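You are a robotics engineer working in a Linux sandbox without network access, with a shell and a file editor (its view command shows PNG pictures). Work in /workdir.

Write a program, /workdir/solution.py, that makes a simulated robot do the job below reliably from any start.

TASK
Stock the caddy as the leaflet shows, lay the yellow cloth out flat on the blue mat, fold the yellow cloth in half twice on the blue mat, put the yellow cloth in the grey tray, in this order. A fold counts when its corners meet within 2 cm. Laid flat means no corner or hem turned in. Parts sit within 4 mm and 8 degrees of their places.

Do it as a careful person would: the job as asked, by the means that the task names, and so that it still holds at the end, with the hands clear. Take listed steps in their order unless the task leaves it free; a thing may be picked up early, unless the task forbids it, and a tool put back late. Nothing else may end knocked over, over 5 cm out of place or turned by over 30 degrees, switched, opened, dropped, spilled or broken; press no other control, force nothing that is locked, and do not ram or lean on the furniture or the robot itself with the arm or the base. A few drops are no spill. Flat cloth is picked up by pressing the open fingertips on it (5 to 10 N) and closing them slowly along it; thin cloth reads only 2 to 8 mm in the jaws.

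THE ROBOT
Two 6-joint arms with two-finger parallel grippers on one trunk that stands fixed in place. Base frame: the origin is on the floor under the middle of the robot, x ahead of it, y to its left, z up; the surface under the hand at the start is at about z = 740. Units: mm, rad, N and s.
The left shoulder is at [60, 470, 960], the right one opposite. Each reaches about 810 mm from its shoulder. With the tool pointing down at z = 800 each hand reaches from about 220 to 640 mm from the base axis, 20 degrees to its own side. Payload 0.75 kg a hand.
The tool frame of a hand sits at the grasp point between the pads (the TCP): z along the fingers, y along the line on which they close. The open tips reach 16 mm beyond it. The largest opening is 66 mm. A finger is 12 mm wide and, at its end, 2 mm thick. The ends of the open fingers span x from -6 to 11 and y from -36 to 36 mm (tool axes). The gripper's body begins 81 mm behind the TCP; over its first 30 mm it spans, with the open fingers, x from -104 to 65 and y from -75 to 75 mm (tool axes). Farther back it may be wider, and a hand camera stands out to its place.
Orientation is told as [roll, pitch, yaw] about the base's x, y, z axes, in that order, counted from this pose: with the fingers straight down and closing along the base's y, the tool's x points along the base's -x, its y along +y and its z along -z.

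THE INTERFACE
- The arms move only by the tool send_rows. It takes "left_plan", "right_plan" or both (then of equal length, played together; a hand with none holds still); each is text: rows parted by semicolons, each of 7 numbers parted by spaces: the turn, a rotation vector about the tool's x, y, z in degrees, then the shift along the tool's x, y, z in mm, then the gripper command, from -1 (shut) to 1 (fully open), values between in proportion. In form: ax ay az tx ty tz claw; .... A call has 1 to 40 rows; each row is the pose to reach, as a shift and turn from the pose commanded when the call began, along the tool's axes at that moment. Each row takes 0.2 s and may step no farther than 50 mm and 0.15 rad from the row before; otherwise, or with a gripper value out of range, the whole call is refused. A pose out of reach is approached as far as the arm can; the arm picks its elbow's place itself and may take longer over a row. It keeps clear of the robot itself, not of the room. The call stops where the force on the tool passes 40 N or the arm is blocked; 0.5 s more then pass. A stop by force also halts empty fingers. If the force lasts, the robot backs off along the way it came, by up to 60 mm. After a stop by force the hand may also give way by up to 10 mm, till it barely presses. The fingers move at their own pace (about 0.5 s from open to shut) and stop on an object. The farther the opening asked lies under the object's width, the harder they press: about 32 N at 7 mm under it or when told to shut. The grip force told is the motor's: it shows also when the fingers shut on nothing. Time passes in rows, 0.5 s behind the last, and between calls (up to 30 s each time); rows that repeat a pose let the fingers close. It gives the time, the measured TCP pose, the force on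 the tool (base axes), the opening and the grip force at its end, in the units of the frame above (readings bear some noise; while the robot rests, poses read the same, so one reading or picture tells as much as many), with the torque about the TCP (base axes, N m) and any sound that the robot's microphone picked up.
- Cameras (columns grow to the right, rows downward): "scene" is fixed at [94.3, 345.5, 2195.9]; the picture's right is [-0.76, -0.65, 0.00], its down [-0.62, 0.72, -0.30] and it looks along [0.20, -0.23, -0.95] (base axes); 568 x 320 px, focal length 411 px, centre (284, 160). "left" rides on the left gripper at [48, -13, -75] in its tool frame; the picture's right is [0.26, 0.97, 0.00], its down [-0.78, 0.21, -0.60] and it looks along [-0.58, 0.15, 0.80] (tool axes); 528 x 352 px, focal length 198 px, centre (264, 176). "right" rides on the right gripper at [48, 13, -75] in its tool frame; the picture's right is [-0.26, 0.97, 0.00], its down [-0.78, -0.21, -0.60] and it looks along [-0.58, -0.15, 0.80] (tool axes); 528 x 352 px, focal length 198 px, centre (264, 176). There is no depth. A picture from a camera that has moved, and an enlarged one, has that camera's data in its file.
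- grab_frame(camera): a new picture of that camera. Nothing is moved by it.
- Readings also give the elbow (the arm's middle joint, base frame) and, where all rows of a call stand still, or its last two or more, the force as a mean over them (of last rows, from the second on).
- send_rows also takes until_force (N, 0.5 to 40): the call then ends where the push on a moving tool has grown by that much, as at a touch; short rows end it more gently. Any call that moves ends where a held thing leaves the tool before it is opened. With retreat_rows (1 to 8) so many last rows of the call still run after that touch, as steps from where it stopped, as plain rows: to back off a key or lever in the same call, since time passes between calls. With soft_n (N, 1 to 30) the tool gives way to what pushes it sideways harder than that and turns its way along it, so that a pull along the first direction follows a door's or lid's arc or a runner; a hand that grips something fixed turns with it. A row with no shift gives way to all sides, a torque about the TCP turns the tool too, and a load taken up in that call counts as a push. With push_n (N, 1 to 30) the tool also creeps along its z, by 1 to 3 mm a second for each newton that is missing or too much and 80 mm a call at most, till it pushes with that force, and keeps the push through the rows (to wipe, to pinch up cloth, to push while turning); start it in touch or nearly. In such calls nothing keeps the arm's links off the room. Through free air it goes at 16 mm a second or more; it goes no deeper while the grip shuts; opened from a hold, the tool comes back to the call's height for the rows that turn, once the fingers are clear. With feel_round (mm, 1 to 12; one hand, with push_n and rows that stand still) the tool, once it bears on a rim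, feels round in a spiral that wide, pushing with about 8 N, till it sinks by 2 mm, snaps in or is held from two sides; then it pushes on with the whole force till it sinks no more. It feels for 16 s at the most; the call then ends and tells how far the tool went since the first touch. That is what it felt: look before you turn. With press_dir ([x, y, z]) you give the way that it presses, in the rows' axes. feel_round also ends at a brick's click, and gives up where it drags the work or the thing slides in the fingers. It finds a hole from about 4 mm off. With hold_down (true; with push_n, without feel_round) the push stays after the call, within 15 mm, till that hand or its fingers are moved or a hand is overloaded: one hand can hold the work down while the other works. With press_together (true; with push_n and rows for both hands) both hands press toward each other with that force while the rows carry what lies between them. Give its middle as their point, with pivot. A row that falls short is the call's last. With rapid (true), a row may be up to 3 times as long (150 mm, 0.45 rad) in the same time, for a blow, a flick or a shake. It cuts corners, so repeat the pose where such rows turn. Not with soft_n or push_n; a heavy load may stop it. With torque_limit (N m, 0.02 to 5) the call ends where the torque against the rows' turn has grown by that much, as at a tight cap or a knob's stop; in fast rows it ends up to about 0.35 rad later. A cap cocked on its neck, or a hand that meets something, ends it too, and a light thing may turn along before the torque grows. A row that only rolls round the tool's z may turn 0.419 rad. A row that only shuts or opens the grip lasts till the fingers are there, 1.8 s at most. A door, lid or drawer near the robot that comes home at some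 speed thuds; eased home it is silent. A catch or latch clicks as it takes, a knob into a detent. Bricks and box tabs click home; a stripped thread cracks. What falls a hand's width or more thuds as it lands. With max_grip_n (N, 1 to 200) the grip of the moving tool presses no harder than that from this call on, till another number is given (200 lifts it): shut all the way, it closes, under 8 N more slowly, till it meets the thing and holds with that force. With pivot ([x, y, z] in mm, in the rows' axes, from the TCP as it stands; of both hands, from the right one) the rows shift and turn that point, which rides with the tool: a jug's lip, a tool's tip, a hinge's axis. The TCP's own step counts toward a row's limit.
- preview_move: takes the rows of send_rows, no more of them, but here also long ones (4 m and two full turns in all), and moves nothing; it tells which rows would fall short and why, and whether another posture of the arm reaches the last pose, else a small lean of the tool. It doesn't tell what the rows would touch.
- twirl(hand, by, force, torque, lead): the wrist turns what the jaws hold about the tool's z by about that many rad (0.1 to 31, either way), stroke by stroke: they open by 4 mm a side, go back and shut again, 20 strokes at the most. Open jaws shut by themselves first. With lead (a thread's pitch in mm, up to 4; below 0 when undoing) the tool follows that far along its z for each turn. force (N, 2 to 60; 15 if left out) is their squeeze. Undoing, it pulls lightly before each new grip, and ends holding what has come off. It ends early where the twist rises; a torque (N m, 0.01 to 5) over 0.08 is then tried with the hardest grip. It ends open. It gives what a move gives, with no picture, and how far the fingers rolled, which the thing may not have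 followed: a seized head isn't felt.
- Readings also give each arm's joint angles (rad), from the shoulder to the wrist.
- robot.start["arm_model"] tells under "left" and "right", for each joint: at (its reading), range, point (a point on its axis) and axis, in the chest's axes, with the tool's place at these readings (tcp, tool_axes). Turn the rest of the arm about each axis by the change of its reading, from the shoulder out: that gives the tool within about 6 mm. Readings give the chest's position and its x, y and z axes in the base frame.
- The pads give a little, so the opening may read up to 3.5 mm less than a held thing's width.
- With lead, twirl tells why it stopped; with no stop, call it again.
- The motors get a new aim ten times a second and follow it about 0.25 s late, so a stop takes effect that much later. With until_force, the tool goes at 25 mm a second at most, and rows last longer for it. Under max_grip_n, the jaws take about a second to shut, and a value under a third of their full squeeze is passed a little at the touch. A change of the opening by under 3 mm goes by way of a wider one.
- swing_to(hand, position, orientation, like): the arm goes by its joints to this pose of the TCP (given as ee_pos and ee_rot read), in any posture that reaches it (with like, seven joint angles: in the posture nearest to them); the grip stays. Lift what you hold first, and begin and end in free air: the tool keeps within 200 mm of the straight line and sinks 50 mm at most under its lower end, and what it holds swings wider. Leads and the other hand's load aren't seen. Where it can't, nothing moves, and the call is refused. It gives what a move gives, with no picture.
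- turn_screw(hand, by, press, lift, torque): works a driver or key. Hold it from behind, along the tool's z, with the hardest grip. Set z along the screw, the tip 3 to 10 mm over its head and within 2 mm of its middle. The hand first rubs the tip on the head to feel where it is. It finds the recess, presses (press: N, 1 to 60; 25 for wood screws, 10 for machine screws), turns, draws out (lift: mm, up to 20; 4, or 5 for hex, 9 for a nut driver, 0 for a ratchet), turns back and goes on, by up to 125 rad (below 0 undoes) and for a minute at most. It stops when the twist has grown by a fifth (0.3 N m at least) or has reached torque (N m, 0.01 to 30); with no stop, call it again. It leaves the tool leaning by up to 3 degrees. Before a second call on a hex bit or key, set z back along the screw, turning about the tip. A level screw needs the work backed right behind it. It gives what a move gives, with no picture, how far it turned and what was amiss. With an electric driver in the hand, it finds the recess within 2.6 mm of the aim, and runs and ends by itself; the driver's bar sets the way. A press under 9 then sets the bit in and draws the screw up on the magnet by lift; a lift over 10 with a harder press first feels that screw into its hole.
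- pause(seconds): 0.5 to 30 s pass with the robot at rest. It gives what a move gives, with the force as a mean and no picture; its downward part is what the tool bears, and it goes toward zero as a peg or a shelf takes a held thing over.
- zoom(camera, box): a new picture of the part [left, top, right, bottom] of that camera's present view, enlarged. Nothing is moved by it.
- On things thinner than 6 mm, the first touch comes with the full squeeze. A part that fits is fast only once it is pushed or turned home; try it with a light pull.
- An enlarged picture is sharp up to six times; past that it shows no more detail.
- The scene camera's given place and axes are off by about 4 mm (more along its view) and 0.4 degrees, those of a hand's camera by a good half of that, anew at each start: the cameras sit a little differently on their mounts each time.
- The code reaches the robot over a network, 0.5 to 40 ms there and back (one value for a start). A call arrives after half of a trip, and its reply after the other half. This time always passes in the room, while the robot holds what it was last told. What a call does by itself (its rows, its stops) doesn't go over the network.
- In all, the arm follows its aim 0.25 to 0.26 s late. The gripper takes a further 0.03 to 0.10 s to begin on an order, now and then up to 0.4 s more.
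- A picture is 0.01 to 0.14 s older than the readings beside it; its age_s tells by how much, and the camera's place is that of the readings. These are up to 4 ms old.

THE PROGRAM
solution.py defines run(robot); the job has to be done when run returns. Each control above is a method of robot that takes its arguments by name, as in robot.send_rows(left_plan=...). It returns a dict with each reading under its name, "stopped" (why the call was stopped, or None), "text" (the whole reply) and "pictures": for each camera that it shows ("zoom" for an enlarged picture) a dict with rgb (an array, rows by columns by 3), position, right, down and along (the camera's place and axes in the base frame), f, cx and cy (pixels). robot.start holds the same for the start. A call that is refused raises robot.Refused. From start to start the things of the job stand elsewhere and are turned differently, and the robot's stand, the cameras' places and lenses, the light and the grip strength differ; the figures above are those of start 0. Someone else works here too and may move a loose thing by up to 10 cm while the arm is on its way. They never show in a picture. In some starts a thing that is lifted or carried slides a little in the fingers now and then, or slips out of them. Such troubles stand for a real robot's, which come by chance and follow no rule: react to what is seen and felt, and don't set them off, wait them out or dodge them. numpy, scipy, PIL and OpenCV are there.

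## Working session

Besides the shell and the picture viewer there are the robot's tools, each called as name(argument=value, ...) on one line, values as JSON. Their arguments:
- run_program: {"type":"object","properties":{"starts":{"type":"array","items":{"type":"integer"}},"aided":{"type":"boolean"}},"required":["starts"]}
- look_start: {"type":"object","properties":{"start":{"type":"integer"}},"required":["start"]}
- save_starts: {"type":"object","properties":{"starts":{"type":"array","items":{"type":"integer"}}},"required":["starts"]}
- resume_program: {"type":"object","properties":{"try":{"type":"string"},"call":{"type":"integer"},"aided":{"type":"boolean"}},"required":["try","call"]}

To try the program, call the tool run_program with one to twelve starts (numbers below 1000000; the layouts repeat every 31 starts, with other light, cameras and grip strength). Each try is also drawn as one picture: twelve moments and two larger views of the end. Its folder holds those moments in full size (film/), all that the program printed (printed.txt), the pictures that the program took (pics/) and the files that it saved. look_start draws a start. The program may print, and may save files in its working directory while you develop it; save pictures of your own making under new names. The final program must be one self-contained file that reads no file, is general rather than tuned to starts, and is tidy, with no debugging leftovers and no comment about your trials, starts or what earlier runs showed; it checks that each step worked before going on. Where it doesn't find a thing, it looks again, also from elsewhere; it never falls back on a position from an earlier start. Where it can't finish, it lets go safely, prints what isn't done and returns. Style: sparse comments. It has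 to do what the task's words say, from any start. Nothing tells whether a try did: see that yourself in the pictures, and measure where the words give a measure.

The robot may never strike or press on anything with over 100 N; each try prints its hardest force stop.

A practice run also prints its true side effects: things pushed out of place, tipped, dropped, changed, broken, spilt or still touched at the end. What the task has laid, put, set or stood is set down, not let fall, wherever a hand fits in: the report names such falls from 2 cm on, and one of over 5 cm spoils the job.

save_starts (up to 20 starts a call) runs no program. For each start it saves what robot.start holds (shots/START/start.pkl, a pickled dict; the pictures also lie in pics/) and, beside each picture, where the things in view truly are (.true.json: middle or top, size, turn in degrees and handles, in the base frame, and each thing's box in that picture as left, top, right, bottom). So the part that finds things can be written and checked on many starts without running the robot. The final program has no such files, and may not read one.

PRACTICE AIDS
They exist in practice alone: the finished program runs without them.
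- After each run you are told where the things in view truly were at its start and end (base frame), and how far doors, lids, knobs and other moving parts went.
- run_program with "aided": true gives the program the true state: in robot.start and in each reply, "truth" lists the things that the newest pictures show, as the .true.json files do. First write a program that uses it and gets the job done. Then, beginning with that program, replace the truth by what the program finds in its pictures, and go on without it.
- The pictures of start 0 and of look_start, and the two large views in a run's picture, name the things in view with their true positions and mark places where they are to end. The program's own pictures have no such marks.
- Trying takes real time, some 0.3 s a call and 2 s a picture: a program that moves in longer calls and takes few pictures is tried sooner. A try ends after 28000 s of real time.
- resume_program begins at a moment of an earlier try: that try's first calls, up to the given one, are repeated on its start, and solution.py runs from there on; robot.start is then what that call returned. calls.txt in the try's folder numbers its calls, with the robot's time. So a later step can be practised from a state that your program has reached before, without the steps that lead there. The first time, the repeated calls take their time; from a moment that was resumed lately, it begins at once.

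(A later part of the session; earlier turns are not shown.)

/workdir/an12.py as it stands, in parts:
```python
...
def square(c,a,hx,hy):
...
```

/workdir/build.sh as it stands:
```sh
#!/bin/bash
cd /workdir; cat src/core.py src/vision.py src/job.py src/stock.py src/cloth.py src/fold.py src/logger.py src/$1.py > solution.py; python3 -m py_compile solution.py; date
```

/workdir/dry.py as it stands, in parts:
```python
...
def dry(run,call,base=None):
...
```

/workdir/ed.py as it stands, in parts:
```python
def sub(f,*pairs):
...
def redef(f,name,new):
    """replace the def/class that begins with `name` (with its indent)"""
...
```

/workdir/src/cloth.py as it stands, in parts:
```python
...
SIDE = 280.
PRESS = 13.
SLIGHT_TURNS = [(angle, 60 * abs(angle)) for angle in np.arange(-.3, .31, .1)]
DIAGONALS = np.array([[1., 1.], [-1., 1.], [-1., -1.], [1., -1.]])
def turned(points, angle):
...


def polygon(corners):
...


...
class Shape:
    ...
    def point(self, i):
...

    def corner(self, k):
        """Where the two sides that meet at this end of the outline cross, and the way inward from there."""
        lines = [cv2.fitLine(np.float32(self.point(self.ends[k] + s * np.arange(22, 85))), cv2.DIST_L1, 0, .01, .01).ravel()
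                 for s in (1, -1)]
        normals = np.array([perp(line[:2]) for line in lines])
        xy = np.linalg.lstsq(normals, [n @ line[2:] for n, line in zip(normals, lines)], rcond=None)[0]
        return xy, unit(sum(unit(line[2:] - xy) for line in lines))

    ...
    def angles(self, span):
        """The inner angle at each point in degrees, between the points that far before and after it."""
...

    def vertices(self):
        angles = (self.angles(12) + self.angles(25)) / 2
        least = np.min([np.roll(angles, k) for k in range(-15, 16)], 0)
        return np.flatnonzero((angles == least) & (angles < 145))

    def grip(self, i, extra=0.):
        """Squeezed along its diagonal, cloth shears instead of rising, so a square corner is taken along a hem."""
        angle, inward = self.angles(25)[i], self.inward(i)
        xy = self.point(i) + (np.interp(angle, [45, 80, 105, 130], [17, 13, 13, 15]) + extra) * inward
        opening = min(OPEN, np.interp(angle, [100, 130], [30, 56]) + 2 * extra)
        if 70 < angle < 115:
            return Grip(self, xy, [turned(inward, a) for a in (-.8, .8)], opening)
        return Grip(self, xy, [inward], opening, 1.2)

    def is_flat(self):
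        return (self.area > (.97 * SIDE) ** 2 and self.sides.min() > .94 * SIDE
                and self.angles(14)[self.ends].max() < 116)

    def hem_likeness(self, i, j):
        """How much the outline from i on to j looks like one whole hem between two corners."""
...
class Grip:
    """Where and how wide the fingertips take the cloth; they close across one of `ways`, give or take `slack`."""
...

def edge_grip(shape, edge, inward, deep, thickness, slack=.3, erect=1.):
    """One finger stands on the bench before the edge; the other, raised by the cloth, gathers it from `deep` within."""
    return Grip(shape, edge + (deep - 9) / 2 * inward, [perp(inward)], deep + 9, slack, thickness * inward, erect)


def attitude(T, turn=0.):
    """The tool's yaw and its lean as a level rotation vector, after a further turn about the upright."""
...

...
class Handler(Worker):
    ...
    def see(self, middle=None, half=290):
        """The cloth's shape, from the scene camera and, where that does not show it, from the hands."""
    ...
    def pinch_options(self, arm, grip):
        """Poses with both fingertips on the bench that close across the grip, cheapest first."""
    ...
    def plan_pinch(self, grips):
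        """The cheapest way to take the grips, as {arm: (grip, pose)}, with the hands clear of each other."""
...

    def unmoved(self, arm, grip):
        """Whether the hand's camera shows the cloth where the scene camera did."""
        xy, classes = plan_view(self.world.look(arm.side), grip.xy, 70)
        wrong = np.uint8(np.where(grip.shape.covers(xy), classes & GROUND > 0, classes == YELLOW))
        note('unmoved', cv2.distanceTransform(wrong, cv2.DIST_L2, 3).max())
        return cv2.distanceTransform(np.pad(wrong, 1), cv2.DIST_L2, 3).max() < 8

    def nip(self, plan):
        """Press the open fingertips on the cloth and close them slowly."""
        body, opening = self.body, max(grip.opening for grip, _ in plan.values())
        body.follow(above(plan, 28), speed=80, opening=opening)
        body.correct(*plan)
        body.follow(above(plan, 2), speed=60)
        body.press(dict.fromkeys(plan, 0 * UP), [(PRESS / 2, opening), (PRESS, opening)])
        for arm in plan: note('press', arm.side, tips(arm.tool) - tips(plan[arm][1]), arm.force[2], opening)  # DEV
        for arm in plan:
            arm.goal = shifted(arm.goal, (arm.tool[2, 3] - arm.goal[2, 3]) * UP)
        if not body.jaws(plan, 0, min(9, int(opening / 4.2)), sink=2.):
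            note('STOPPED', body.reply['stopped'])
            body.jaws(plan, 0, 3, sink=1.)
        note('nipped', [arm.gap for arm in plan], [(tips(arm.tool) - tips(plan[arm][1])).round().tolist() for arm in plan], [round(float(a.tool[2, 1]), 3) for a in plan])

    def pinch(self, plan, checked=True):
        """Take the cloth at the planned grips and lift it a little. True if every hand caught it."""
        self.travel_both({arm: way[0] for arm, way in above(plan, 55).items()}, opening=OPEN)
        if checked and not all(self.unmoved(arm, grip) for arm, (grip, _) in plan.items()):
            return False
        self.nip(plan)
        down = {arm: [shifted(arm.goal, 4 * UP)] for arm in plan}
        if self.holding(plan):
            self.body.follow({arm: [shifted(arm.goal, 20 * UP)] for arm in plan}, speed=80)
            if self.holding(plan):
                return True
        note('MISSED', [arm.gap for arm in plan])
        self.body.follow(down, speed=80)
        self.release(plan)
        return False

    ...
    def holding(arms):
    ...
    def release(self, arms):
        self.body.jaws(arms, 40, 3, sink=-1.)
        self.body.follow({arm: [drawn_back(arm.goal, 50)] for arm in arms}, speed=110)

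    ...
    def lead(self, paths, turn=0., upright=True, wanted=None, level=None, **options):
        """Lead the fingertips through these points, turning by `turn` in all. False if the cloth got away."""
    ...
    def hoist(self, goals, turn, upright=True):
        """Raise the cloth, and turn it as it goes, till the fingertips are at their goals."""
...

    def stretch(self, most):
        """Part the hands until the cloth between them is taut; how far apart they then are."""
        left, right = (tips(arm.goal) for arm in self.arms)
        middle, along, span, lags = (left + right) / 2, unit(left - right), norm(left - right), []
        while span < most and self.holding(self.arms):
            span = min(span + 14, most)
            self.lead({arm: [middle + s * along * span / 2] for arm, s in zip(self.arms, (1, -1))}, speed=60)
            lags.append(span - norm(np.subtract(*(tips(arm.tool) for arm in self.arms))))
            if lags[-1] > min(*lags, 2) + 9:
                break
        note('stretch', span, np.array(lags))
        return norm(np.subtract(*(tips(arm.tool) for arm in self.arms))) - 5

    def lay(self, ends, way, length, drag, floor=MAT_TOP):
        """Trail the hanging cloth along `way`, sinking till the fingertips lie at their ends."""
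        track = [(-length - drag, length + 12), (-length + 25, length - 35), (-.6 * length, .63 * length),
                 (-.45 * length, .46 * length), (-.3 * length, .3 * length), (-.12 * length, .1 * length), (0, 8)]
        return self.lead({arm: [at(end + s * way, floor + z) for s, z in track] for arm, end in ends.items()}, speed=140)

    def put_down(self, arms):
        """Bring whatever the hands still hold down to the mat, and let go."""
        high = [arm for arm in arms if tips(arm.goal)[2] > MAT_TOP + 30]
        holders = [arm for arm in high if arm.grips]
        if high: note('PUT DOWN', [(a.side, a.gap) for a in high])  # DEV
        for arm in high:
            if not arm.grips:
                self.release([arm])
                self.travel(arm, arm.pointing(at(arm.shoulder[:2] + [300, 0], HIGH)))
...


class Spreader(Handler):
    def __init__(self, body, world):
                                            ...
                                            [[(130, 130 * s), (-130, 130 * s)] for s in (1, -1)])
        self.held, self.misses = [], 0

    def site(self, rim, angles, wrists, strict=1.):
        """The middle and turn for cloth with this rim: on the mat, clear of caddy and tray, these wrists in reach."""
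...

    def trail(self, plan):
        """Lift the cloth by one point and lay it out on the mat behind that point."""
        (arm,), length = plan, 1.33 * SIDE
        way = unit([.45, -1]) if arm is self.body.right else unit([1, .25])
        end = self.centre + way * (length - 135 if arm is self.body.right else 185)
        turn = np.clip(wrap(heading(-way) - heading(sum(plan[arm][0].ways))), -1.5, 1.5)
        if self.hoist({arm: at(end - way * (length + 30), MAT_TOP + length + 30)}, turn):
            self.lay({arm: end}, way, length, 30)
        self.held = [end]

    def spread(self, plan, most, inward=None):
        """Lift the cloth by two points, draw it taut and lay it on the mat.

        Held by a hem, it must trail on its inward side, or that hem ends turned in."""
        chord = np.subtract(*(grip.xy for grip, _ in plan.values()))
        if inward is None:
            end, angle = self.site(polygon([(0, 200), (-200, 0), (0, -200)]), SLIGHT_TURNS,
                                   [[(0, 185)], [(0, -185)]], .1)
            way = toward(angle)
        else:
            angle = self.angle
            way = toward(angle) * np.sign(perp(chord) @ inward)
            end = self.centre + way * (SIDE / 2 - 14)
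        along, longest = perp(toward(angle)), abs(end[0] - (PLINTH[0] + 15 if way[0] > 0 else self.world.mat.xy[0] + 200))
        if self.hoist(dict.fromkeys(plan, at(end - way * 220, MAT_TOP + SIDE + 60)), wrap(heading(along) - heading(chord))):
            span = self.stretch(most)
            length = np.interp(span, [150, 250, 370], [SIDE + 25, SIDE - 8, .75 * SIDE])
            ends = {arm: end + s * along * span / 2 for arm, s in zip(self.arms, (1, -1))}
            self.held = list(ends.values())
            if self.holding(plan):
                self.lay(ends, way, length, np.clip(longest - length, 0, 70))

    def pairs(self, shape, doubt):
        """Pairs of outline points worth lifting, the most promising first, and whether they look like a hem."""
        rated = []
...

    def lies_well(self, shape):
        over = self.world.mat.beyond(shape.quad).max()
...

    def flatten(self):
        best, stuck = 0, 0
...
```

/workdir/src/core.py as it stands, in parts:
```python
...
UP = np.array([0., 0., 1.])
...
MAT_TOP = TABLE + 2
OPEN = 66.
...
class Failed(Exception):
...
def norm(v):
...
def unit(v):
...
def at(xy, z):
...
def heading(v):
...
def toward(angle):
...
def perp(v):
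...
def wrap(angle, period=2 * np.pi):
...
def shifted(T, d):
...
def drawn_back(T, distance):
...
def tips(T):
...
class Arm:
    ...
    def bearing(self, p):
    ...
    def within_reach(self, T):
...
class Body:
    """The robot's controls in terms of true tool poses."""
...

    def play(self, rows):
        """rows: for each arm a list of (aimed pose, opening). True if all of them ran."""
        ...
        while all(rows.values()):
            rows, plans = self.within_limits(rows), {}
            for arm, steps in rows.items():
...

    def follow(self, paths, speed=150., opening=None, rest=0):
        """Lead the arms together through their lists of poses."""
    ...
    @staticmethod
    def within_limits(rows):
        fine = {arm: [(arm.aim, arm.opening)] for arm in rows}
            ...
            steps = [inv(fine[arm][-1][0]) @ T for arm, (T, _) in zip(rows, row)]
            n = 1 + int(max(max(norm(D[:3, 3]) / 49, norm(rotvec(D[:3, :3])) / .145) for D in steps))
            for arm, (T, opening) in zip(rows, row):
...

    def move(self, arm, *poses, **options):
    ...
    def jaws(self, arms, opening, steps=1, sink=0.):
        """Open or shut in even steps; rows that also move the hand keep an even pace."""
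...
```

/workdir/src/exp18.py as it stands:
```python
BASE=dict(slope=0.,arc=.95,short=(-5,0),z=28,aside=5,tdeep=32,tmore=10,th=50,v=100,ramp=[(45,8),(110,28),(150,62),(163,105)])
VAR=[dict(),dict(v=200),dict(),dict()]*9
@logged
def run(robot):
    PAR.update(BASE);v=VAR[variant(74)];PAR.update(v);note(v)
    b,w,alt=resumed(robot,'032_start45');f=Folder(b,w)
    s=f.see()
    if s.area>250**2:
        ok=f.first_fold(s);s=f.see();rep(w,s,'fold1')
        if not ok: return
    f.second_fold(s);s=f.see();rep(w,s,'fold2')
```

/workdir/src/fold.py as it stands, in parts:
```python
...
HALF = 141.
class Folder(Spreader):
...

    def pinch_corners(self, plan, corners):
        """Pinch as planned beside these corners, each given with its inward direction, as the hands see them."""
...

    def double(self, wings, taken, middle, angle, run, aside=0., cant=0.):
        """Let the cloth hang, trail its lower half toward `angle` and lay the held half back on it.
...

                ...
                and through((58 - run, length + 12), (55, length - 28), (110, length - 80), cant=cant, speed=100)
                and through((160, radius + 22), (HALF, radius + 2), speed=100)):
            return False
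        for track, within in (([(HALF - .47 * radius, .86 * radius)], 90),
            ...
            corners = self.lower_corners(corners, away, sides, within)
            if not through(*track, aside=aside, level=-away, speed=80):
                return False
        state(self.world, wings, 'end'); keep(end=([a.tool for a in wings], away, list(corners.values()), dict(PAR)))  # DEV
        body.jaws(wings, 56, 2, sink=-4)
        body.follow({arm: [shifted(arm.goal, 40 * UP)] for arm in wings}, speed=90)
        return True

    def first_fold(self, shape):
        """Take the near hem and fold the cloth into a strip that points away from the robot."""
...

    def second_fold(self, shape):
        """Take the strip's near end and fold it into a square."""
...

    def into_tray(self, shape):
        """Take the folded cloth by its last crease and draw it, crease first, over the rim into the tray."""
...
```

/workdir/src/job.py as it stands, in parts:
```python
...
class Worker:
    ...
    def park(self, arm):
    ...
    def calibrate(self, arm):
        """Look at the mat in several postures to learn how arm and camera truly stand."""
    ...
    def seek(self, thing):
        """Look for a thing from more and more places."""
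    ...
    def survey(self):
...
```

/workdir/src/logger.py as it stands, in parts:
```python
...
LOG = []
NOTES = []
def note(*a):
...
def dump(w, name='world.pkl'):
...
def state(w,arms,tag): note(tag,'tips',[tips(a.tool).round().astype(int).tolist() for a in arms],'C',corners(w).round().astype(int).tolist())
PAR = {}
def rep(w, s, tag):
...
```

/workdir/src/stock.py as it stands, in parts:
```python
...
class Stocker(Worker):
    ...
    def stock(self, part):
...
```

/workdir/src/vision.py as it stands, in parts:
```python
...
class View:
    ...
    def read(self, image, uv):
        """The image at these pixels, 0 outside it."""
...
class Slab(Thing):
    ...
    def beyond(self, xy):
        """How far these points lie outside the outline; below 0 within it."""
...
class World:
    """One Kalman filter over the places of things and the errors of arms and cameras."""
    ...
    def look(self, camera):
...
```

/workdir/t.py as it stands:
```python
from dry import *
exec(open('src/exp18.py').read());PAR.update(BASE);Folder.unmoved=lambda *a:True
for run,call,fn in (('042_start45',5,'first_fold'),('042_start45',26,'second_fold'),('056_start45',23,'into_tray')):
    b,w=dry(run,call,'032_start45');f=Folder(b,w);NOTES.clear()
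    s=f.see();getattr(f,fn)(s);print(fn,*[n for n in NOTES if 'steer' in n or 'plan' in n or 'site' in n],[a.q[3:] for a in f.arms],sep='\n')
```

View /workdir/v/a.png

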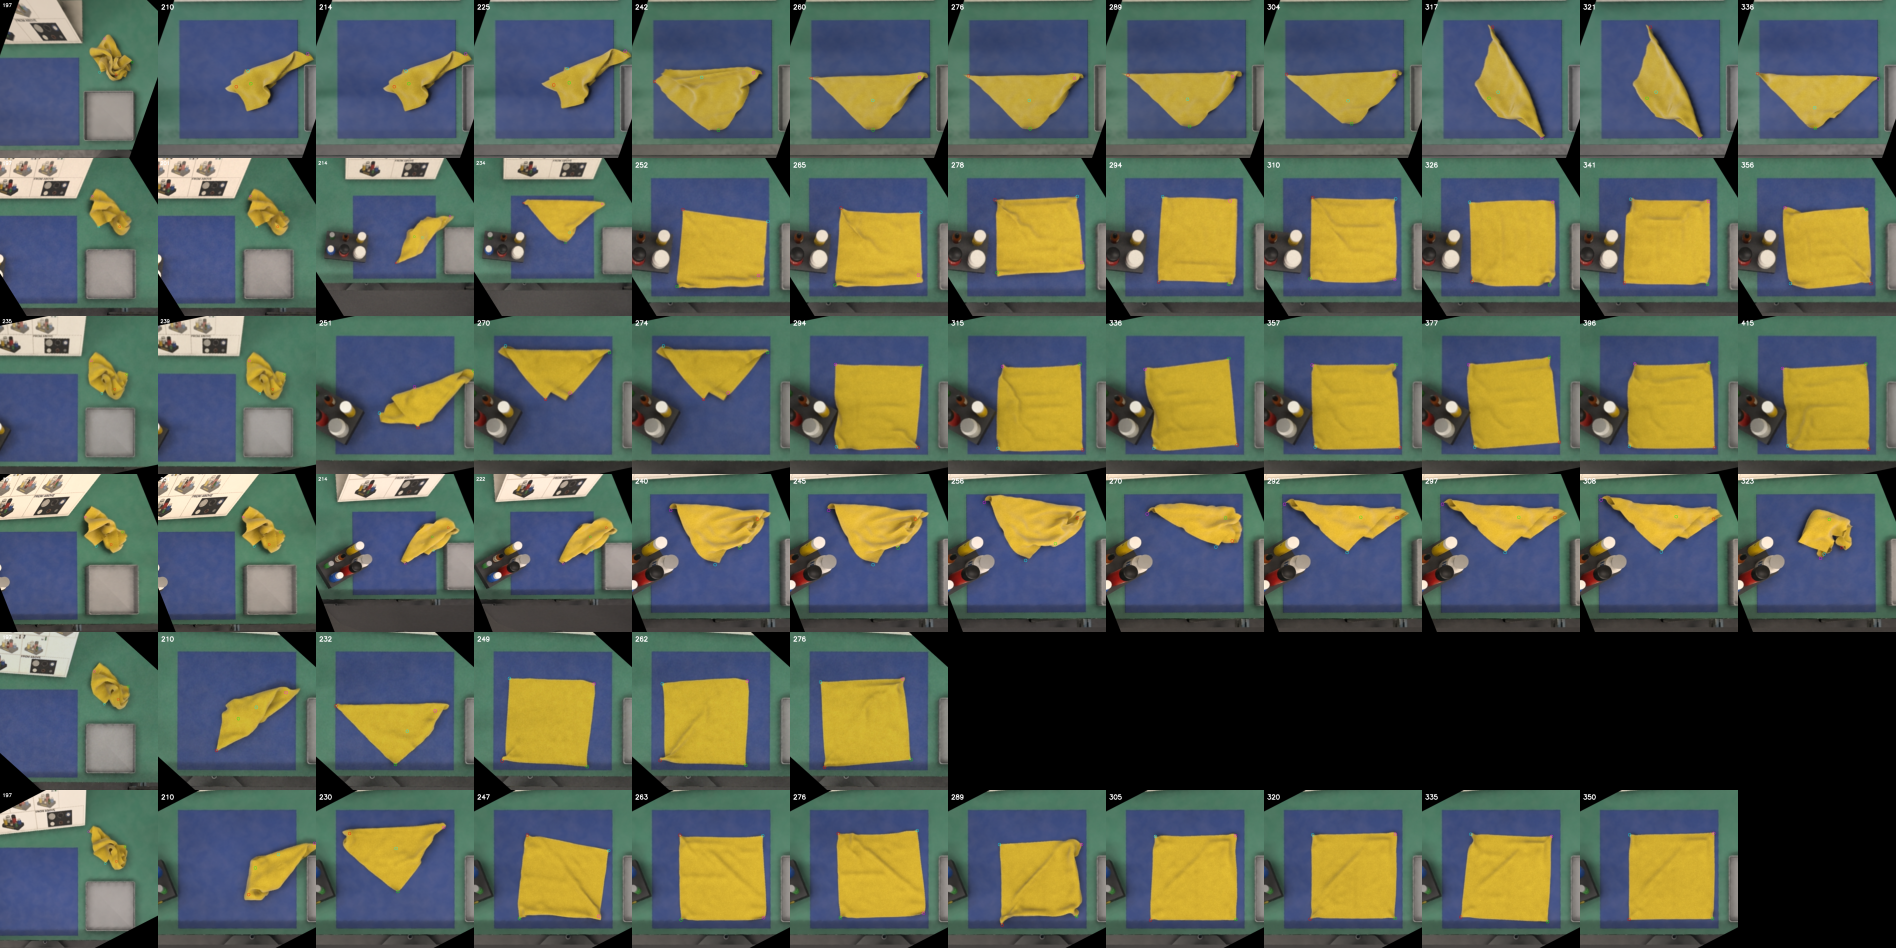

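```bash
cd /workdir && for s in 41 43 45 46; do echo $s; grep -e 'cloth ' -e lies runs/032_start$s/notes.txt | python3 -c "
import sys,re
L=sys.stdin.read().split('\n')
for a,b in zip(L[::2],L[1::2]):
    t=a.split(']] ')[1]
    if float(t.split()[0])>.8: print(a.split()[0],t,[[int(float(v)) for v in x.split()] for x in re.findall(r'\[([^\]]*)\]',b)[1:3]])
"; done; grep 'cloth ' runs/032_start36/notes.txt | sed -n '6,8p'; grep 'cloth ' runs/032_start44/notes.txt | sed -n '5p;8,9p'; grep -n "PLINTH" src/vision.py; sed -n 510,523p src/vision.py
```

```text
41
[252] 0.81 765.00 area 254.91 [282 253 270 180] [[251, 275, 206, 277], [91, 104, 108, 99]]
[265] 0.82 762.00 area 255.40 [263 254 276 207] [[249, 280, 225, 256], [90, 107, 101, 98]]
[278] 0.84 758.00 area 258.40 [271 240 280 217] [[247, 283, 234, 260], [98, 89, 115, 91]]
[294] 0.85 758.00 area 261.49 [281 231 274 222] [[274, 240, 275, 242], [95, 87, 101, 108]]
[310] 0.93 757.00 area 273.98 [273 268 279 265] [[262, 276, 258, 269], [96, 103, 112, 103]]
[326] 0.95 757.00 area 274.85 [262 256 273 274] [[258, 253, 263, 274], [94, 94, 141, 109]]
[341] 0.93 758.00 area 274.22 [276 273 272 256] [[275, 268, 270, 252], [67, 113, 117, 96]]
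[356] 0.86 763.00 area 262.38 [265 244 268 250] [[250, 255, 234, 270], [111, 142, 93, 141]]
43
[294] 0.92 766.00 area 272.48 [269 270 284 271] [[271, 260, 264, 280], [96, 126, 78, 96]]
[315] 0.94 757.00 area 274.40 [279 282 255 269] [[276, 271, 278, 251], [82, 121, 102, 88]]
[336] 0.93 769.00 area 274.10 [274 286 278 261] [[262, 271, 278, 272], [104, 126, 95, 99]]
[357] 0.94 755.00 area 276.67 [280 274 276 270] [[267, 277, 272, 268], [90, 120, 100, 96]]
[377] 0.96 754.00 area 278.45 [279 281 267 271] [[267, 277, 279, 263], [102, 122, 93, 89]]
[396] 0.94 757.00 area 274.73 [281 280 245 271] [[265, 278, 277, 243], [94, 130, 100, 85]]
[415] 0.92 759.00 area 271.91 [267 281 275 255] [[257, 262, 276, 270], [96, 135, 94, 94]]
45
[249] 0.95 753.00 area 276.16 [273 280 273 279] [[266, 278, 271, 277], [105, 63, 87, 117]]
[262] 0.94 756.00 area 273.09 [253 282 277 280] [[249, 278, 276, 276], [101, 38, 94, 113]]
[276] 0.95 766.00 area 275.55 [281 286 268 271] [[276, 282, 266, 273], [94, 84, 100, 73]]
46
[247] 0.84 760.00 area 258.75 [272 276 261 218] [[269, 266, 228, 270], [98, 94, 92, 100]]
[263] 0.94 759.00 area 274.82 [273 279 272 270] [[272, 272, 264, 270], [72, 101, 127, 88]]
[276] 0.93 759.00 area 273.95 [260 277 274 273] [[270, 274, 267, 256], [95, 96, 134, 100]]
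[305] 0.95 761.00 area 276.52 [276 281 276 264] [[271, 277, 277, 264], [106, 98, 104, 116]]
[320] 0.94 757.00 area 276.34 [278 280 277 272] [[270, 273, 277, 270], [105, 74, 92, 120]]
[335] 0.95 756.00 area 275.74 [274 286 281 266] [[272, 281, 279, 261], [63, 88, 99, 86]]
[350] 0.96 754.00 area 278.54 [279 275 281 277] [[274, 271, 279, 272], [99, 99, 111, 97]]
[260] cloth [[ 424  204  757] [ 255    0  769] [ 428 -152  744] [ 352    1  743]] 0.48 769.00 area 192.89 [215 265 232 171]
[276] cloth [[ 433  206  760] [ 258    3  769] [ 425 -142  744] [ 352    6  743]] 0.48 769.00 area 193.60 [216 268 223 165]
[289] cloth [[ 435  201  762] [ 266   -1  769] [ 431 -142  744] [ 356    5  743]] 0.49 769.00 area 195.22 [212 264 218 165]
[240] cloth [[535 -90 755] [440 -33 743] [564 194 750] [385  48 762]] 0.45 779.00 area 189.39 [204 111 259 231]
[270] cloth [[463 -93 754] [539 -71 756] [552 186 751] [443 -39 755]] 0.32 773.00 area 159.93 [ 57  79 258 250]
[292] cloth [[ 540 -115  766] [ 541    3  749] [ 584  254  754] [ 425   48  749]] 0.39 769.00 area 176.02 [201 120 254 260]
337:PLINTH = 178., 845.
517:        least = min(60., np.maximum(X[:, 0] - PLINTH[0], X[:, 2] - PLINTH[1]).min())
        self.x[:] = x
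        P = L @ np.linalg.solve(info, L.T)
        self.P = (P + P.T) / 2
        return True

    def clearance(self, X, ignore=()):
        """The least distance from these points to anything that stands on the bench."""
        least = min(60., np.maximum(X[:, 0] - PLINTH[0], X[:, 2] - PLINTH[1]).min())
        for thing in self.things[1:]:
            if thing.base is not None and thing not in ignore and not thing.holder:
                local = apply(inv(thing.pose), X)
                local = local[norm(local[:, :2]) < thing.radius + least]
                least = thing.distance(local).min(initial=least)
        return leastTraceback (most recent call last):
  File "<string>", line 5, in <module>
    t=a.split(']] ')[1]
      ~~~~~~~~~~~~~~^^^
IndexError: list index out of range
Traceback (most recent call last):
  File "<string>", line 5, in <module>
    t=a.split(']] ')[1]
      ~~~~~~~~~~~~~~^^^
IndexError: list index out of range
```

```bash
cd /workdir && sed -n 398,403p src/vision.py && sed -n 186,199p src/vision.py && python3 - <<'P'
from ed import *
sub('core',"def play(self, rows):","def play(self, rows, rapid=False):",
"self.within_limits(rows), {}","self.within_limits(rows, 3 if rapid else 1), {'rapid': True} if rapid else {}",
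"def within_limits(rows):","def within_limits(rows, scale):",
"/ .145) for D in steps))","/ .145) for D in steps) / scale)")
sub('cloth',"""        angles = (self.angles(12) + self.angles(25)) / 2
""","""        angles = (self.angles(12) + self.angles(25) + self.angles(45)) / 3
""","(angles < 145))","(angles < 150))")
redef('cloth','    def corner','')
redef('cloth','    def grip','''
    def corner_grip(self, i, extra=0.):
        """A narrow pinch takes the top layer alone. Squeezed on the bias, cloth shears instead of rising."""
        angle, inward = self.angles(35)[i], self.inward(i)
        xy = self.point(i) + (np.interp(angle, [45, 80, 105, 130], [17, 17, 17, 15]) + extra) * inward
        opening = min(OPEN, np.interp(angle, [125, 145], [30, 56]) + 2 * extra)
        if 70 < angle < 135:
            return Grip(self, xy, [turned(inward, a) for a in (-.8, .8)], opening)
        return Grip(self, xy, [inward], opening, 1.2)

    def edge_grip(self, i, inward, deep, thickness, slack=.3, erect=1., spare=9.):
        """One finger stands on the bench before the edge; the other, raised by the cloth, gathers it from `deep` within."""
        return Grip(self, self.point(i) + (deep - spare) / 2 * inward, [perp(inward)], deep + spare, slack, thickness * inward, erect)

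    def hem_grips(self, i, j, extra=0.):
        inward = perp(unit(self.point(j - WING) - self.point(i + WING)))
        return [self.edge_grip(k, inward, 29 + extra, 1.6) for k in (i + WING + int(extra), j - WING - int(extra))]
''')
redef('cloth','def edge_grip','')
redef('cloth','    def is_flat','''
    def flaw(self):
        """About how many millimetres of a corner or hem are turned in or rucked up."""
        blunt = self.angles(14)[self.ends].max()
        return max(SIDE - 6 - self.sides.min(), 2 * (SIDE - 2 - self.area ** .5), (blunt - 98) / 2)
''')
sub('cloth',"PRESS = 13.","WING = 15\nPRESS = 13.",
"def unmoved(self, arm, grip):","def unmoved(self, arm, grip, tolerance):",".max() < 8\n",".max() < tolerance\n",
"def pinch(self, plan, checked=True):","def pinch(self, plan, tolerance):",
"if checked and not all(self.unmoved(arm, grip) for","if not all(self.unmoved(arm, grip, tolerance) for",
"        for arm in plan: note('press', arm.side, tips(arm.tool) - tips(plan[arm][1]), arm.force[2], opening)  # DEV\n","",
"""        self.body.jaws(arms, 40, 3, sink=-1.)
        self.body.follow({arm: [drawn_back(arm.goal, 50)] for arm in arms}, speed=110)""",
"""        self.body.jaws(arms, 56, 2, sink=-4.)
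        self.body.follow({arm: [arm.within_reach(shifted(arm.goal, 45 * UP))] for arm in arms}, speed=90)""",
"        self.held, self.misses = [], 0\n","        self.held = []\n")
redef('cloth','    def stretch','''
    def stretch(self, most):
        """Part the hands until the cloth between them is taut, and ease it again; how far apart they then are."""
        left, right = (tips(arm.goal) for arm in self.arms)
        middle, along, span, lags = (left + right) / 2, unit(left - right), norm(left - right), []

        def part():
            self.lead({arm: [middle + s * along * span / 2] for arm, s in zip(self.arms, (1, -1))}, speed=60)
            return norm(np.subtract(*(tips(arm.tool) for arm in self.arms)))

        while span < most and self.holding(self.arms):
            span = min(span + 14, most)
            lags.append(span - part())
            if lags[-1] > min(*lags, 2) + 9:
                span -= lags[-1] + 6
                part()
                break
        note('stretch', span, np.array(lags))
        return span

    def shake(self, arms):
        if np.random.rand() > PAR['shake']: return note('shake', 0)  # DEV
        self.body.play({arm: [(shifted(arm.aim, [-back, 0, 0]), 0) for back in (80, 0, 90, 0, 70, 10, 35, 10, 0, 0, 0)]
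                        for arm in arms}, rapid=True)
        note('shake', 1, self.body.reply['stopped'])
''')
redef('cloth','    def lay','''
    def lay(self, ends, way, length, run):
        """Trail the hanging cloth along `way`, touching down over `run`, till the fingertips are just above their ends."""
        track = [(47 - run - length, length + 14), (47 - length, length - 28),
                 *((lead - share * length, share * length) for lead, share in ((21, .7), (23, .45), (24, .25))), (0, 24)]
        paths = {arm: [at(end + s * way, MAT_TOP + z) for s, z in track] for arm, end in ends.items()}
        return (self.lead({arm: [(tips(arm.goal) + path[0]) / 2 + 10 * UP, path[0] + 15 * UP] for arm, path in paths.items()}, speed=160)
                and self.lead(paths, speed=130))
''')
redef('cloth','    def trail','''
    def trail(self, plan):
        """Lift the cloth by one point, shake it and lay it out on the mat behind that point."""
        (arm,), length = plan, 1.33 * SIDE
        way = unit([.45, -1]) if arm is self.body.right else unit([1, .25])
        end = self.centre + way * (205 if arm is self.body.right else 185)
        turn = np.clip(wrap(heading(-way) - heading(sum(plan[arm][0].ways))), -1.5, 1.5)
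        self.held = [end]
        if self.hoist({arm: at(self.centre + [20, -20], MAT_TOP + length + 30)}, turn):
            self.shake(plan)
            self.lay({arm: end}, way, length, 55)
''')
redef('cloth','    def spread','''
    def spread(self, plan, most, inward=None):
        """Lift the cloth by two points, draw it taut, shake it and lay it on the mat.

        Held by a hem, it must trail on its inward side, or that hem ends turned in."""
        chord, mat = np.subtract(*(grip.xy for grip, _ in plan.values())), self.world.mat
        if inward is None:
            end, angle = self.site(polygon([(0, 200), (-230, 0), (0, -200)]), SLIGHT_TURNS, [[(0, 185)], [(0, -185)]], .1)
            way = toward(angle)
        else:
            angle = self.angle
            way = toward(angle) * np.sign(perp(chord) @ inward)
            end = self.centre + way * (SIDE / 2 - 28)
        along = perp(toward(angle))
        if self.hoist(dict.fromkeys(plan, at([self.centre[0] + 15, end[1]], MAT_TOP + SIDE + 60)), wrap(heading(along) - heading(chord))):
            span = self.stretch(most)
            length = np.interp(span, [150, 250, 370], [SIDE + 25, SIDE - 14, .75 * SIDE]) if most else SIDE - 28
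            first = mat.xy[0] - 205 if way[0] > 0 else min(mat.xy[0] + 160, 600)
            ends = {arm: end + s * along * span / 2 for arm, s in zip(self.arms, (1, -1))}
            self.held = list(ends.values())
            if self.holding(plan):
                self.shake(plan)
                self.lay(ends, way, length, np.clip(abs(end[0] - first) - length + 47, 45, 130))
''')
redef('cloth','    def pairs','''
    def moves(self, shape, weights):
        """What is worth lifting, the most promising first: a hem, a long chord or a single tip, and its outline points."""
        rated, share, vertices = [], shape.area / SIDE ** 2, shape.vertices()
        fresh = {i: .7 if any(norm(shape.point(i) - p) < 60 for p in self.held) else 1 for i in vertices}
        for i, j in itertools.permutations(vertices, 2):
            span = norm(shape.point(i) - shape.point(j))
            if share > .36:
                rated.append((shape.hem_likeness(i, j) * fresh[i] * fresh[j], 'hem', [i, j]))
            if i < j and span > 240 and share < .72:
                rated.append((.1 * span / 400, 'chord', [i, j]))
        for i in vertices:
            merit = 300 + norm(shape.point(i) - shape.middle) - shape.angles(25)[i]
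            rated.append((merit * fresh[i] / (8e3 if share < .72 else 8e4), 'tip', [i]))
        rated.sort(key=lambda move: -move[0] * weights[move[1]])
        note('moves', [(round(float(r[0]), 2), r[1], int(norm(shape.point(r[2][0]) - shape.point(r[2][-1])))) for r in rated[:3]], list(weights.values()))
        return [move[1:] for move in rated]

    def next_move(self, shape, weights, misses):
        extra, wide, moves = min(5 * misses, 12), shape.area > .72 * SIDE ** 2, self.moves(shape, weights)
        for kind, points in moves[misses // 2:] + moves:
            if kind == 'hem' and wide:
                plan = self.plan_pinch(shape.hem_grips(*points, extra))
            else:
                plan = self.plan_pinch([shape.corner_grip(i, extra + 3 * (kind == 'tip')) for i in points])
            if plan:
                inward = perp(np.subtract(*shape.point(points[::-1]))) if kind == 'hem' else None
                return kind, plan, (0 if wide else 1.35 * SIDE, inward)
        raise Failed('the hands cannot get at the cloth')
''')
redef('cloth','    def lies_well','')
redef('cloth','    def flatten','''
    def flatten(self, shape):
        best, misses, near_flat = 0, 0, 0
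        for _ in range(PAR['rounds']):
            note('flaw', shape.flaw(), shape.sides.round(), shape.angles(14)[shape.ends].round(), 'over', self.world.mat.beyond(shape.quad).max(), (shape.middle - self.centre).round())
            if shape.flaw() < min(6 + 1.5 * near_flat, 14) and self.world.mat.beyond(shape.quad).max() < 4 and abs(shape.angle) < .4:
                return shape
            if shape.area > min(1.1 * best, .75 * SIDE ** 2):
                best, weights = shape.area, dict(hem=1., chord=1., tip=1.)
            kind, plan, how = self.next_move(shape, weights, misses)
            if not self.pinch(plan, 60 if misses else 22):
                misses += 1
            else:
                note('DO', kind)
                misses, near_flat = 0, near_flat + (shape.flaw() < 25)
                weights[kind] *= .3
                if kind == 'tip':
                    best = 0
                    self.trail(plan)
                else:
                    self.spread(plan, *how)
                self.put_down(plan)
            shape = self.see()
        raise Failed('the cloth could not be laid flat')
''')
sub('cloth',"tips(arm.goal)[2] > MAT_TOP + 30]","tips(arm.goal)[2] > MAT_TOP + 36]")
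redef('fold','    def pinch_corners','')
redef('fold','    def first_fold','''
    def first_fold(self, shape, extra):
        """Take the near hem and fold the cloth into a strip that points away from the robot."""
        plan = self.plan_pinch(shape.hem_grips(*shape.ends[1:3], extra))
        if plan and self.pinch(plan, 9 + 2 * extra):
            state(self.world, plan, 'up')  # DEV
            middle, angle = self.site(polygon(DIAGONALS * [HALF, SIDE + 20] / 2), [(np.pi / 2 + a, c) for a, c in SLIGHT_TURNS],
                                      [[(-40, 130), (50, -120)], [(70, -130), (-50, 140)]])
            self.double(dict.fromkeys(plan, WING + extra), 24 + .8 * extra, middle, angle, 75, aside=-5)
            self.put_down(plan)
''')
redef('fold','    def second_fold','''
    def second_fold(self, shape, extra):
        """Take both layers at the strip's near end and fold it into a square."""
        way = unit([1, -1, -1, 1] @ shape.quad)
        plan = self.plan_pinch([shape.edge_grip(shape.ends[1] + 16, way, 38 + extra, 2.2, .15),
                                shape.edge_grip(shape.ends[2] - 27, way, 38 + extra, 2.2, .15, 4)])
        if plan and self.pinch(plan, 9 + 2 * extra):
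            state(self.world, plan, 'up'); note('gaps', [a.gap for a in plan]); self.world.look('right')  # DEV
            middle, angle = self.site(polygon(DIAGONALS * HALF / 2), SLIGHT_TURNS,
                                      [[(-170, 130 * s), (90, 130 * s)] for s in (1, -1)])
            self.double(dict(zip(plan, (17, 27))), 33 + .8 * extra, middle, angle, 155, cant=3)
            self.put_down(plan)
''')
sub('fold',"""        body.jaws(wings, 56, 2, sink=-4)
        body.follow({arm: [shifted(arm.goal, 40 * UP)] for arm in wings}, speed=90)
        return True
""","","""speed=100)):
            return False""","""speed=100)):
            return""","""speed=80):
                return False""","""speed=80):
                return""")
redef('fold','    def into_tray','''
    def into_tray(self, shape, crease):
        """Take the folded cloth by its last crease and draw it, crease first, over the rim. Where the crease then faces."""
        arm, tray = self.body.right, self.world.tray
        outward, way = (max((toward(angle + k * np.pi / 2) for k in range(4)), key=lambda d: d @ aim)
                        for angle, aim in ((shape.angle, crease), (tray.yaw, tray.xy - self.world.mat.xy)))
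        i = (unit(shape.points - shape.middle) @ outward).argmax()
        grip, turn = shape.edge_grip(i, -outward, 32, 2.2, .15, spare=14), wrap(heading(way) - heading(outward))
        options = [T for T, _ in self.pinch_options(arm, grip) if abs(wrap(attitude(T)[0] - arm.bearing(grip.xy))) < 2]
        if not options or not self.pinch({arm: (grip, options[0])}, 16):
            return crease
        state(self.world, [arm], 'up')  # DEV
        reach, yaw = grip.xy - shape.middle, attitude(arm.goal)[0]
        gate = tray.xy - np.clip((tray.xy - shape.middle) @ way, 0, 215) * way
        ahead, left = turned(reach, turn), norm(tray.xy - gate)
        if self.lead({arm: [at(shape.middle + t * (gate - shape.middle) + turned(reach, t * turn), MAT_TOP + 18 + 16 * t ** 3)
                            for t in np.arange(1, 9) / 8]}, turn, speed=90):
            state(self.world, [arm], 'gate')  # DEV
            self.lead({arm: [at(tray.xy + ahead - share * left * way, MAT_TOP + z)
                             for share, z in ((.85, 50), (.4, 50), (.2, 38), (0, 20))]}, speed=70)
        state(self.world, [arm], 'laid')  # DEV
        crease = turned(outward, attitude(arm.goal)[0] - yaw)
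        self.release([arm])
        return crease
''')
import re
for f in ('cloth','fold'):
    s=open(f'src/{f}.py').read();s=re.sub(r'\n\n\n+    ',r'\n\n    ',s);s=re.sub(r'\n{4,}',r'\n\n\n',s);open(f'src/{f}.py','w').write(s)
open('src/exp19.py','w').write('''BASE=dict(slope=0.,z=28,shake=.65,rounds=11)
@logged
def run(robot):
    PAR.update(BASE);np.random.seed(int(abs(robot.start['left_ee_pos'][0]*977+robot.start['right_ee_pos'][1]*131)))
    b=Body(robot);w=World(b);k=Stocker(b,w)
    k.survey()
    for p in w.parts:
        note('=====',p.name,b.reply['time_s']);k.stock(p)
    k.park(b.left);k.calibrate(b.right);k.seek(w.tray);dump(w)
    note('===== flatten',b.reply['time_s'])
    f=Folder(b,w);s=f.flatten(f.see(w.mat.xy+[100,-200],380));rep(w,s,'flat')
    for fn,tag,a in ((f.first_fold,'fold1',250),(f.second_fold,'fold2',185)):
        PAR.update(slope=np.random.choice([0,.25]),z=np.random.choice([26,36]));note('PAR',PAR['slope'],PAR['z'])
        for extra in (0,4):
            fn(s,extra);s=f.see();rep(w,s,tag)
            if s.area<a*a: break
    f.into_tray(s,np.array([1,0]));s=f.see(w.tray.xy+[0,100]);rep(w,s,'tray');note('in',w.tray.beyond(s.points).max(),s.middle-w.tray.xy)
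''')
open('t.py','w').write('''from dry import *
exec(open('src/exp19.py').read());PAR.update(BASE);Folder.unmoved=lambda *a:True
for run,call,fn,a in (('042_start45',5,'first_fold',[0]),('042_start45',26,'second_fold',[0]),('074_start45',52,'into_tray',[np.array([1,0])]),*[('032_start%d'%s,c,'flatten',[]) for s,c in ((36,210),(36,260),(44,292),(41,310),(43,336),(46,263))]):
    b,w=dry(run,call,'032_start45' if '45' in run else None);f=Folder(b,w);NOTES.clear();PAR.update(rounds=1,slope=.25)
    s=f.see()
    try: getattr(f,fn)(s,*a)
    except Failed: pass
    print('---',run,fn,*[n for n in NOTES if any(k in n for k in('steer','plan','site','moves','flaw'))],sep='\\n')
''')
P
./build.sh exp19; time python3 t.py
```

```text
    def ground(self, xy):
        for slab, top in ((self.tray, TABLE + Tray.FLOOR), (self.mat, MAT_TOP)):
            if slab.base is not None and slab.beyond(xy) < 0:
                return top
        return TABLE

        return norm(np.maximum(d, 0)) + np.minimum(d.max(1), 0)


class Tray(Slab):
    FLOOR = 4.

    def __init__(self):
        super().__init__('grey tray', (215, 215, 20), PALE, GROUND, np.pi / 2)

    def distance(self, X):
        hollow = np.minimum((self.half - 3 - abs(X[:, :2])).min(1), X[:, 2] - self.FLOOR)
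        return np.maximum(super().distance(X), hollow)


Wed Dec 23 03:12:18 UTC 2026Traceback (most recent call last):
  File "/workdir/t.py", line 6, in <module>
    try: getattr(f,fn)(s,*a)
         ~~~~~~~~~~~~~^^^^^^
  File "/workdir/src/fold.py", line 60, in first_fold
    self.double(dict.fromkeys(plan, WING + extra), 24 + .8 * extra, middle, angle, 75, aside=-5)
    ~~~~~~~~~~~^^^^^^^^^^^^^^^^^^^^^^^^^^^^^^^^^^^^^^^^^^^^^^^^^^^^^^^^^^^^^^^^^^^^^^^^^^^^^^^^^
  File "/workdir/src/fold.py", line 51, in double
    state(self.world, wings, 'end'); keep(end=([a.tool for a in wings], away, list(corners.values()), dict(PAR)))  # DEV
                                     ~~~~^^^^^^^^^^^^^^^^^^^^^^^^^^^^^^^^^^^^^^^^^^^^^^^^^^^^^^^^^^^^^^^^^^^^^^^^
  File "/workdir/src/logger.py", line 7, in keep
    LOG[-1].setdefault('extra', {}).update(k)
    ~~~^^^^
IndexError: list index out of range

real	0m3.005s
user	0m2.988s
sys	0m0.132s
```

```bash
cd /workdir && python3 - <<'P'
from ed import *
sub('logger',"    LOG[-1].setdefault","    if LOG: LOG[-1].setdefault")
sub('cloth',"if shape.area > min(1.1 * best, .75 * SIDE ** 2):","if not .65 * best < shape.area < min(1.1 * best, .75 * SIDE ** 2):")
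P
./build.sh exp19; time python3 t.py | cut -c1-150
```

```text
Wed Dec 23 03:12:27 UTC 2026
---
042_start45
first_fold
[0] plan 9.29 [('left', [249.0, 91.0], 17, 28, 38), ('right', [269.0, -160.0], 8, 11, 38)]
[0] site 72.93 [397.02 -33.67] 1.57
[0] steer room [26, 39] apart 31.13 short [0, 0] end [[-1, -24, -20], [-1, 2, -18]]
[0] steer room [60, 60] apart inf short [0, 0] end [[0, -9, -5], [0, 21, -18]]
[0] steer room [58, 60] apart 48.30 short [0, 0] end [[0, -4, -2], [0, 19, -24]]
[0] steer room [34, 60] apart 33.58 short [0, 0] end [[0, -14, -15], [5, -9, -24]]
[0] steer room [23, 60] apart 29.91 short [0, 0] end [[9, -21, -9], [5, -9, -19]]
---
042_start45
second_fold
[0] plan 13.77 [('left', [284.0, 29.0], 0, 45, 47), ('right', [280.0, -63.0], 0, 11, 47)]
[0] site 1.82 [415.02  -9.67] 0.00
[0] steer room [31, 34] apart 29.77 short [0, 0] end [[0, 0, 0], [0, 0, 0]]
[0] steer room [60, 60] apart 33.35 short [0, 0] end [[0, -1, 0], [0, 0, 0]]
[0] steer room [60, 60] apart 37.77 short [0, 0] end [[0, 0, 0], [0, 1, 0]]
[0] steer room [60, 60] apart 40.38 short [0, 0] end [[5, 0, 13], [-9, 4, 13]]
[0] steer room [60, 60] apart 39.90 short [0, 0] end [[1, 0, 0], [0, 0, 1]]
---
074_start45
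into_tray
[0] steer room [38] apart  short [0] end [[1, 1, -1]]
[0] steer room [17] apart  short [0] end [[0, 0, -1]]
---
032_start36
flatten
[0] flaw 267.47 [ 99. 275.  57. 262.] [ 82. 112.  92. 152.] over 56.96 [ 54. -86.]
[0] moves [(0.08, 'chord', 300), (0.07, 'chord', 277), (0.07, 'chord', 276)] [1.0, 1.0, 1.0]
[0] plan 6.20 [('left', [393.0, 29.0], -88, 0, 30), ('right', [491.0, -221.0], -17, 22, 30)]
[0] site 9.90 [452.6   13.51] 0.00
[0] steer room [60, 48] apart inf short [0, 0] end [[1, -2, -1], [1, 1, -5]]
[0] steer room [60, 60] apart inf short [0, 0] end [[0, -1, -1], [0, 1, -3]]
[0] steer room [60, 60] apart inf short [0, 0] end [[0, -1, -1], [0, 1, -1]]
[0] steer room [60, 60] apart inf short [0, 0] end [[0, -1, -1], [0, 1, -1]]
[0] steer room [60, 60] apart inf short [0, 0] end [[0, -1, -1], [0, 1, -1]]
[0] steer room [60, 60] apart inf short [0, 0] end [[0, -1, -1], [0, 1, -1]]
[0] steer room [60, 60] apart inf short [0, 0] end [[0, -1, -1], [0, 1, -1]]
[0] steer room [60, 60] apart inf short [0, 0] end [[0, -1, -1], [0, 1, -1]]
[0] steer room [60, 60] apart inf short [0, 0] end [[0, -1, -1], [0, 1, -1]]
[0] steer room [60, 60] apart inf short [0, 0] end [[0, -1, -1], [0, 1, -1]]
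[0] steer room [60, 28] apart inf short [0, 0] end [[0, -1, -1], [0, 1, -1]]
---
032_start36
flatten
[0] flaw 170.23 [236. 133. 148. 383.] [ 20. 164. 171. 101.] over -2.32 [-40.  20.]
[0] moves [(0.1, 'chord', 385), (0.1, 'hem', 230), (0.07, 'chord', 283)] [1.0, 1.0, 1.0]
[0] plan 2.00 [('left', [423.0, 189.0], 0, 0, 30), ('right', [433.0, -162.0], 0, 0, 30)]
[0] site 9.90 [452.6   13.51] 0.00
[0] steer room [60, 60] apart inf short [0, 0] end [[0, 0, 0], [0, 0, 0]]
[0] steer room [60, 60] apart inf short [0, 0] end [[0, 0, 0], [0, 0, 0]]
[0] steer room [60, 60] apart inf short [0, 0] end [[0, 0, 0], [0, 0, 0]]
[0] steer room [60, 60] apart inf short [0, 0] end [[0, 0, 0], [0, 0, 0]]
[0] steer room [60, 35] apart inf short [0, 0] end [[0, 0, 0], [0, 0, 0]]
---
032_start44
flatten
[0] flaw 270.40 [  4. 399.   4. 398.] [82. 86. 83. 85.] over 19.82 [90. 26.]
[0] moves [(0.5, 'hem', 255), (0.34, 'hem', 235), (0.1, 'chord', 399)] [1.0, 1.0, 1.0]
[0] plan 5.40 [('left', [589.0, 228.0], 0, 11, 30), ('right', [447.0, 49.0], -88, 22, 30)]
[0] steer room [49, 60] apart 57.90 short [0, 0] end [[-2, -7, -5], [-2, 10, -10]]
[0] steer room [60, 60] apart inf short [0, 0] end [[0, -5, -5], [0, 8, -10]]
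[0] steer room [60, 60] apart inf short [0, 0] end [[0, -5, -3], [0, 8, -8]]
[0] steer room [60, 60] apart inf short [0, 0] end [[0, -3, -3], [0, 7, -8]]
[0] steer room [60, 60] apart inf short [0, 0] end [[0, -3, -2], [0, 7, -6]]
[0] steer room [60, 60] apart inf short [0, 0] end [[0, -1, -2], [0, 5, -6]]
[0] steer room [60, 60] apart inf short [0, 0] end [[0, -1, -2], [0, 5, -5]]
[0] steer room [60, 60] apart inf short [0, 0] end [[0, -1, -2], [0, 3, -5]]
[0] steer room [60, 60] apart inf short [0, 0] end [[0, -1, -2], [0, 3, -3]]
[0] steer room [60, 60] apart inf short [0, 0] end [[0, -1, -2], [0, 2, -3]]
[0] steer room [60, 60] apart inf short [0, 0] end [[0, -1, -2], [0, 2, -1]]
[0] steer room [60, 60] apart inf short [0, 0] end [[0, -1, -2], [0, 2, -1]]
[0] steer room [60, 60] apart inf short [0, 0] end [[0, -3, -14], [0, 3, -21]]
[0] steer room [15, 6] apart inf short [0, 0] end [[-5, 21, -11], [0, -11, 0]]
---
032_start41
flatten
[0] flaw 15.67 [263. 276. 258. 269.] [ 96. 104. 112. 104.] over -24.02 [5. 0.]
[0] moves [(0.89, 'hem', 270), (0.68, 'hem', 262), (0.53, 'hem', 257)] [1.0, 1.0, 1.0]
[0] plan 6.68 [('left', [536.0, 51.0], 8, 28, 38), ('right', [534.0, -192.0], 0, 2, 38)]
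[0] steer room [53, 60] apart inf short [0, 0] end [[0, -11, -16], [0, 1, 0]]
[0] steer room [60, 60] apart 42.30 short [0, 0] end [[0, -4, -6], [0, 1, 0]]
[0] steer room [41, 60] apart 38.29 short [0, 0] end [[0, -8, -7], [0, 1, 0]]Traceback (most recent call last):
  File "/workdir/t.py", line 4, in <module>
    b,w=dry(run,call,'032_start45' if '45' in run else None);f=Folder(b,w);NOTES.clear();PAR.update(rounds=1,slope=.25)
        ~~~^^^^^^^^^^^^^^^^^^^^^^^^^^^^^^^^^^^^^^^^^^^^^^^^^
  File "/workdir/dry.py", line 24, in dry
    b.robot=Dry(b);b.robot.pic=load(L[call-1]['file']);lib.show=lambda *a:0;lib.state=lambda *a:0
                                    ~~~~~~~~~^^^^^^^^
KeyError: 'file'

real	0m19.935s
user	0m19.819s
sys	0m0.172s
```

```bash
cd /workdir && python3 - <<'P'
from ed import *
sub('fold',"2.2, .15),\n","2.2, .15, 2),\n","2.2, .15, 4)])","2.2, .15, 3)])")
P
./build.sh exp19
```

```text
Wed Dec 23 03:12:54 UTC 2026
```

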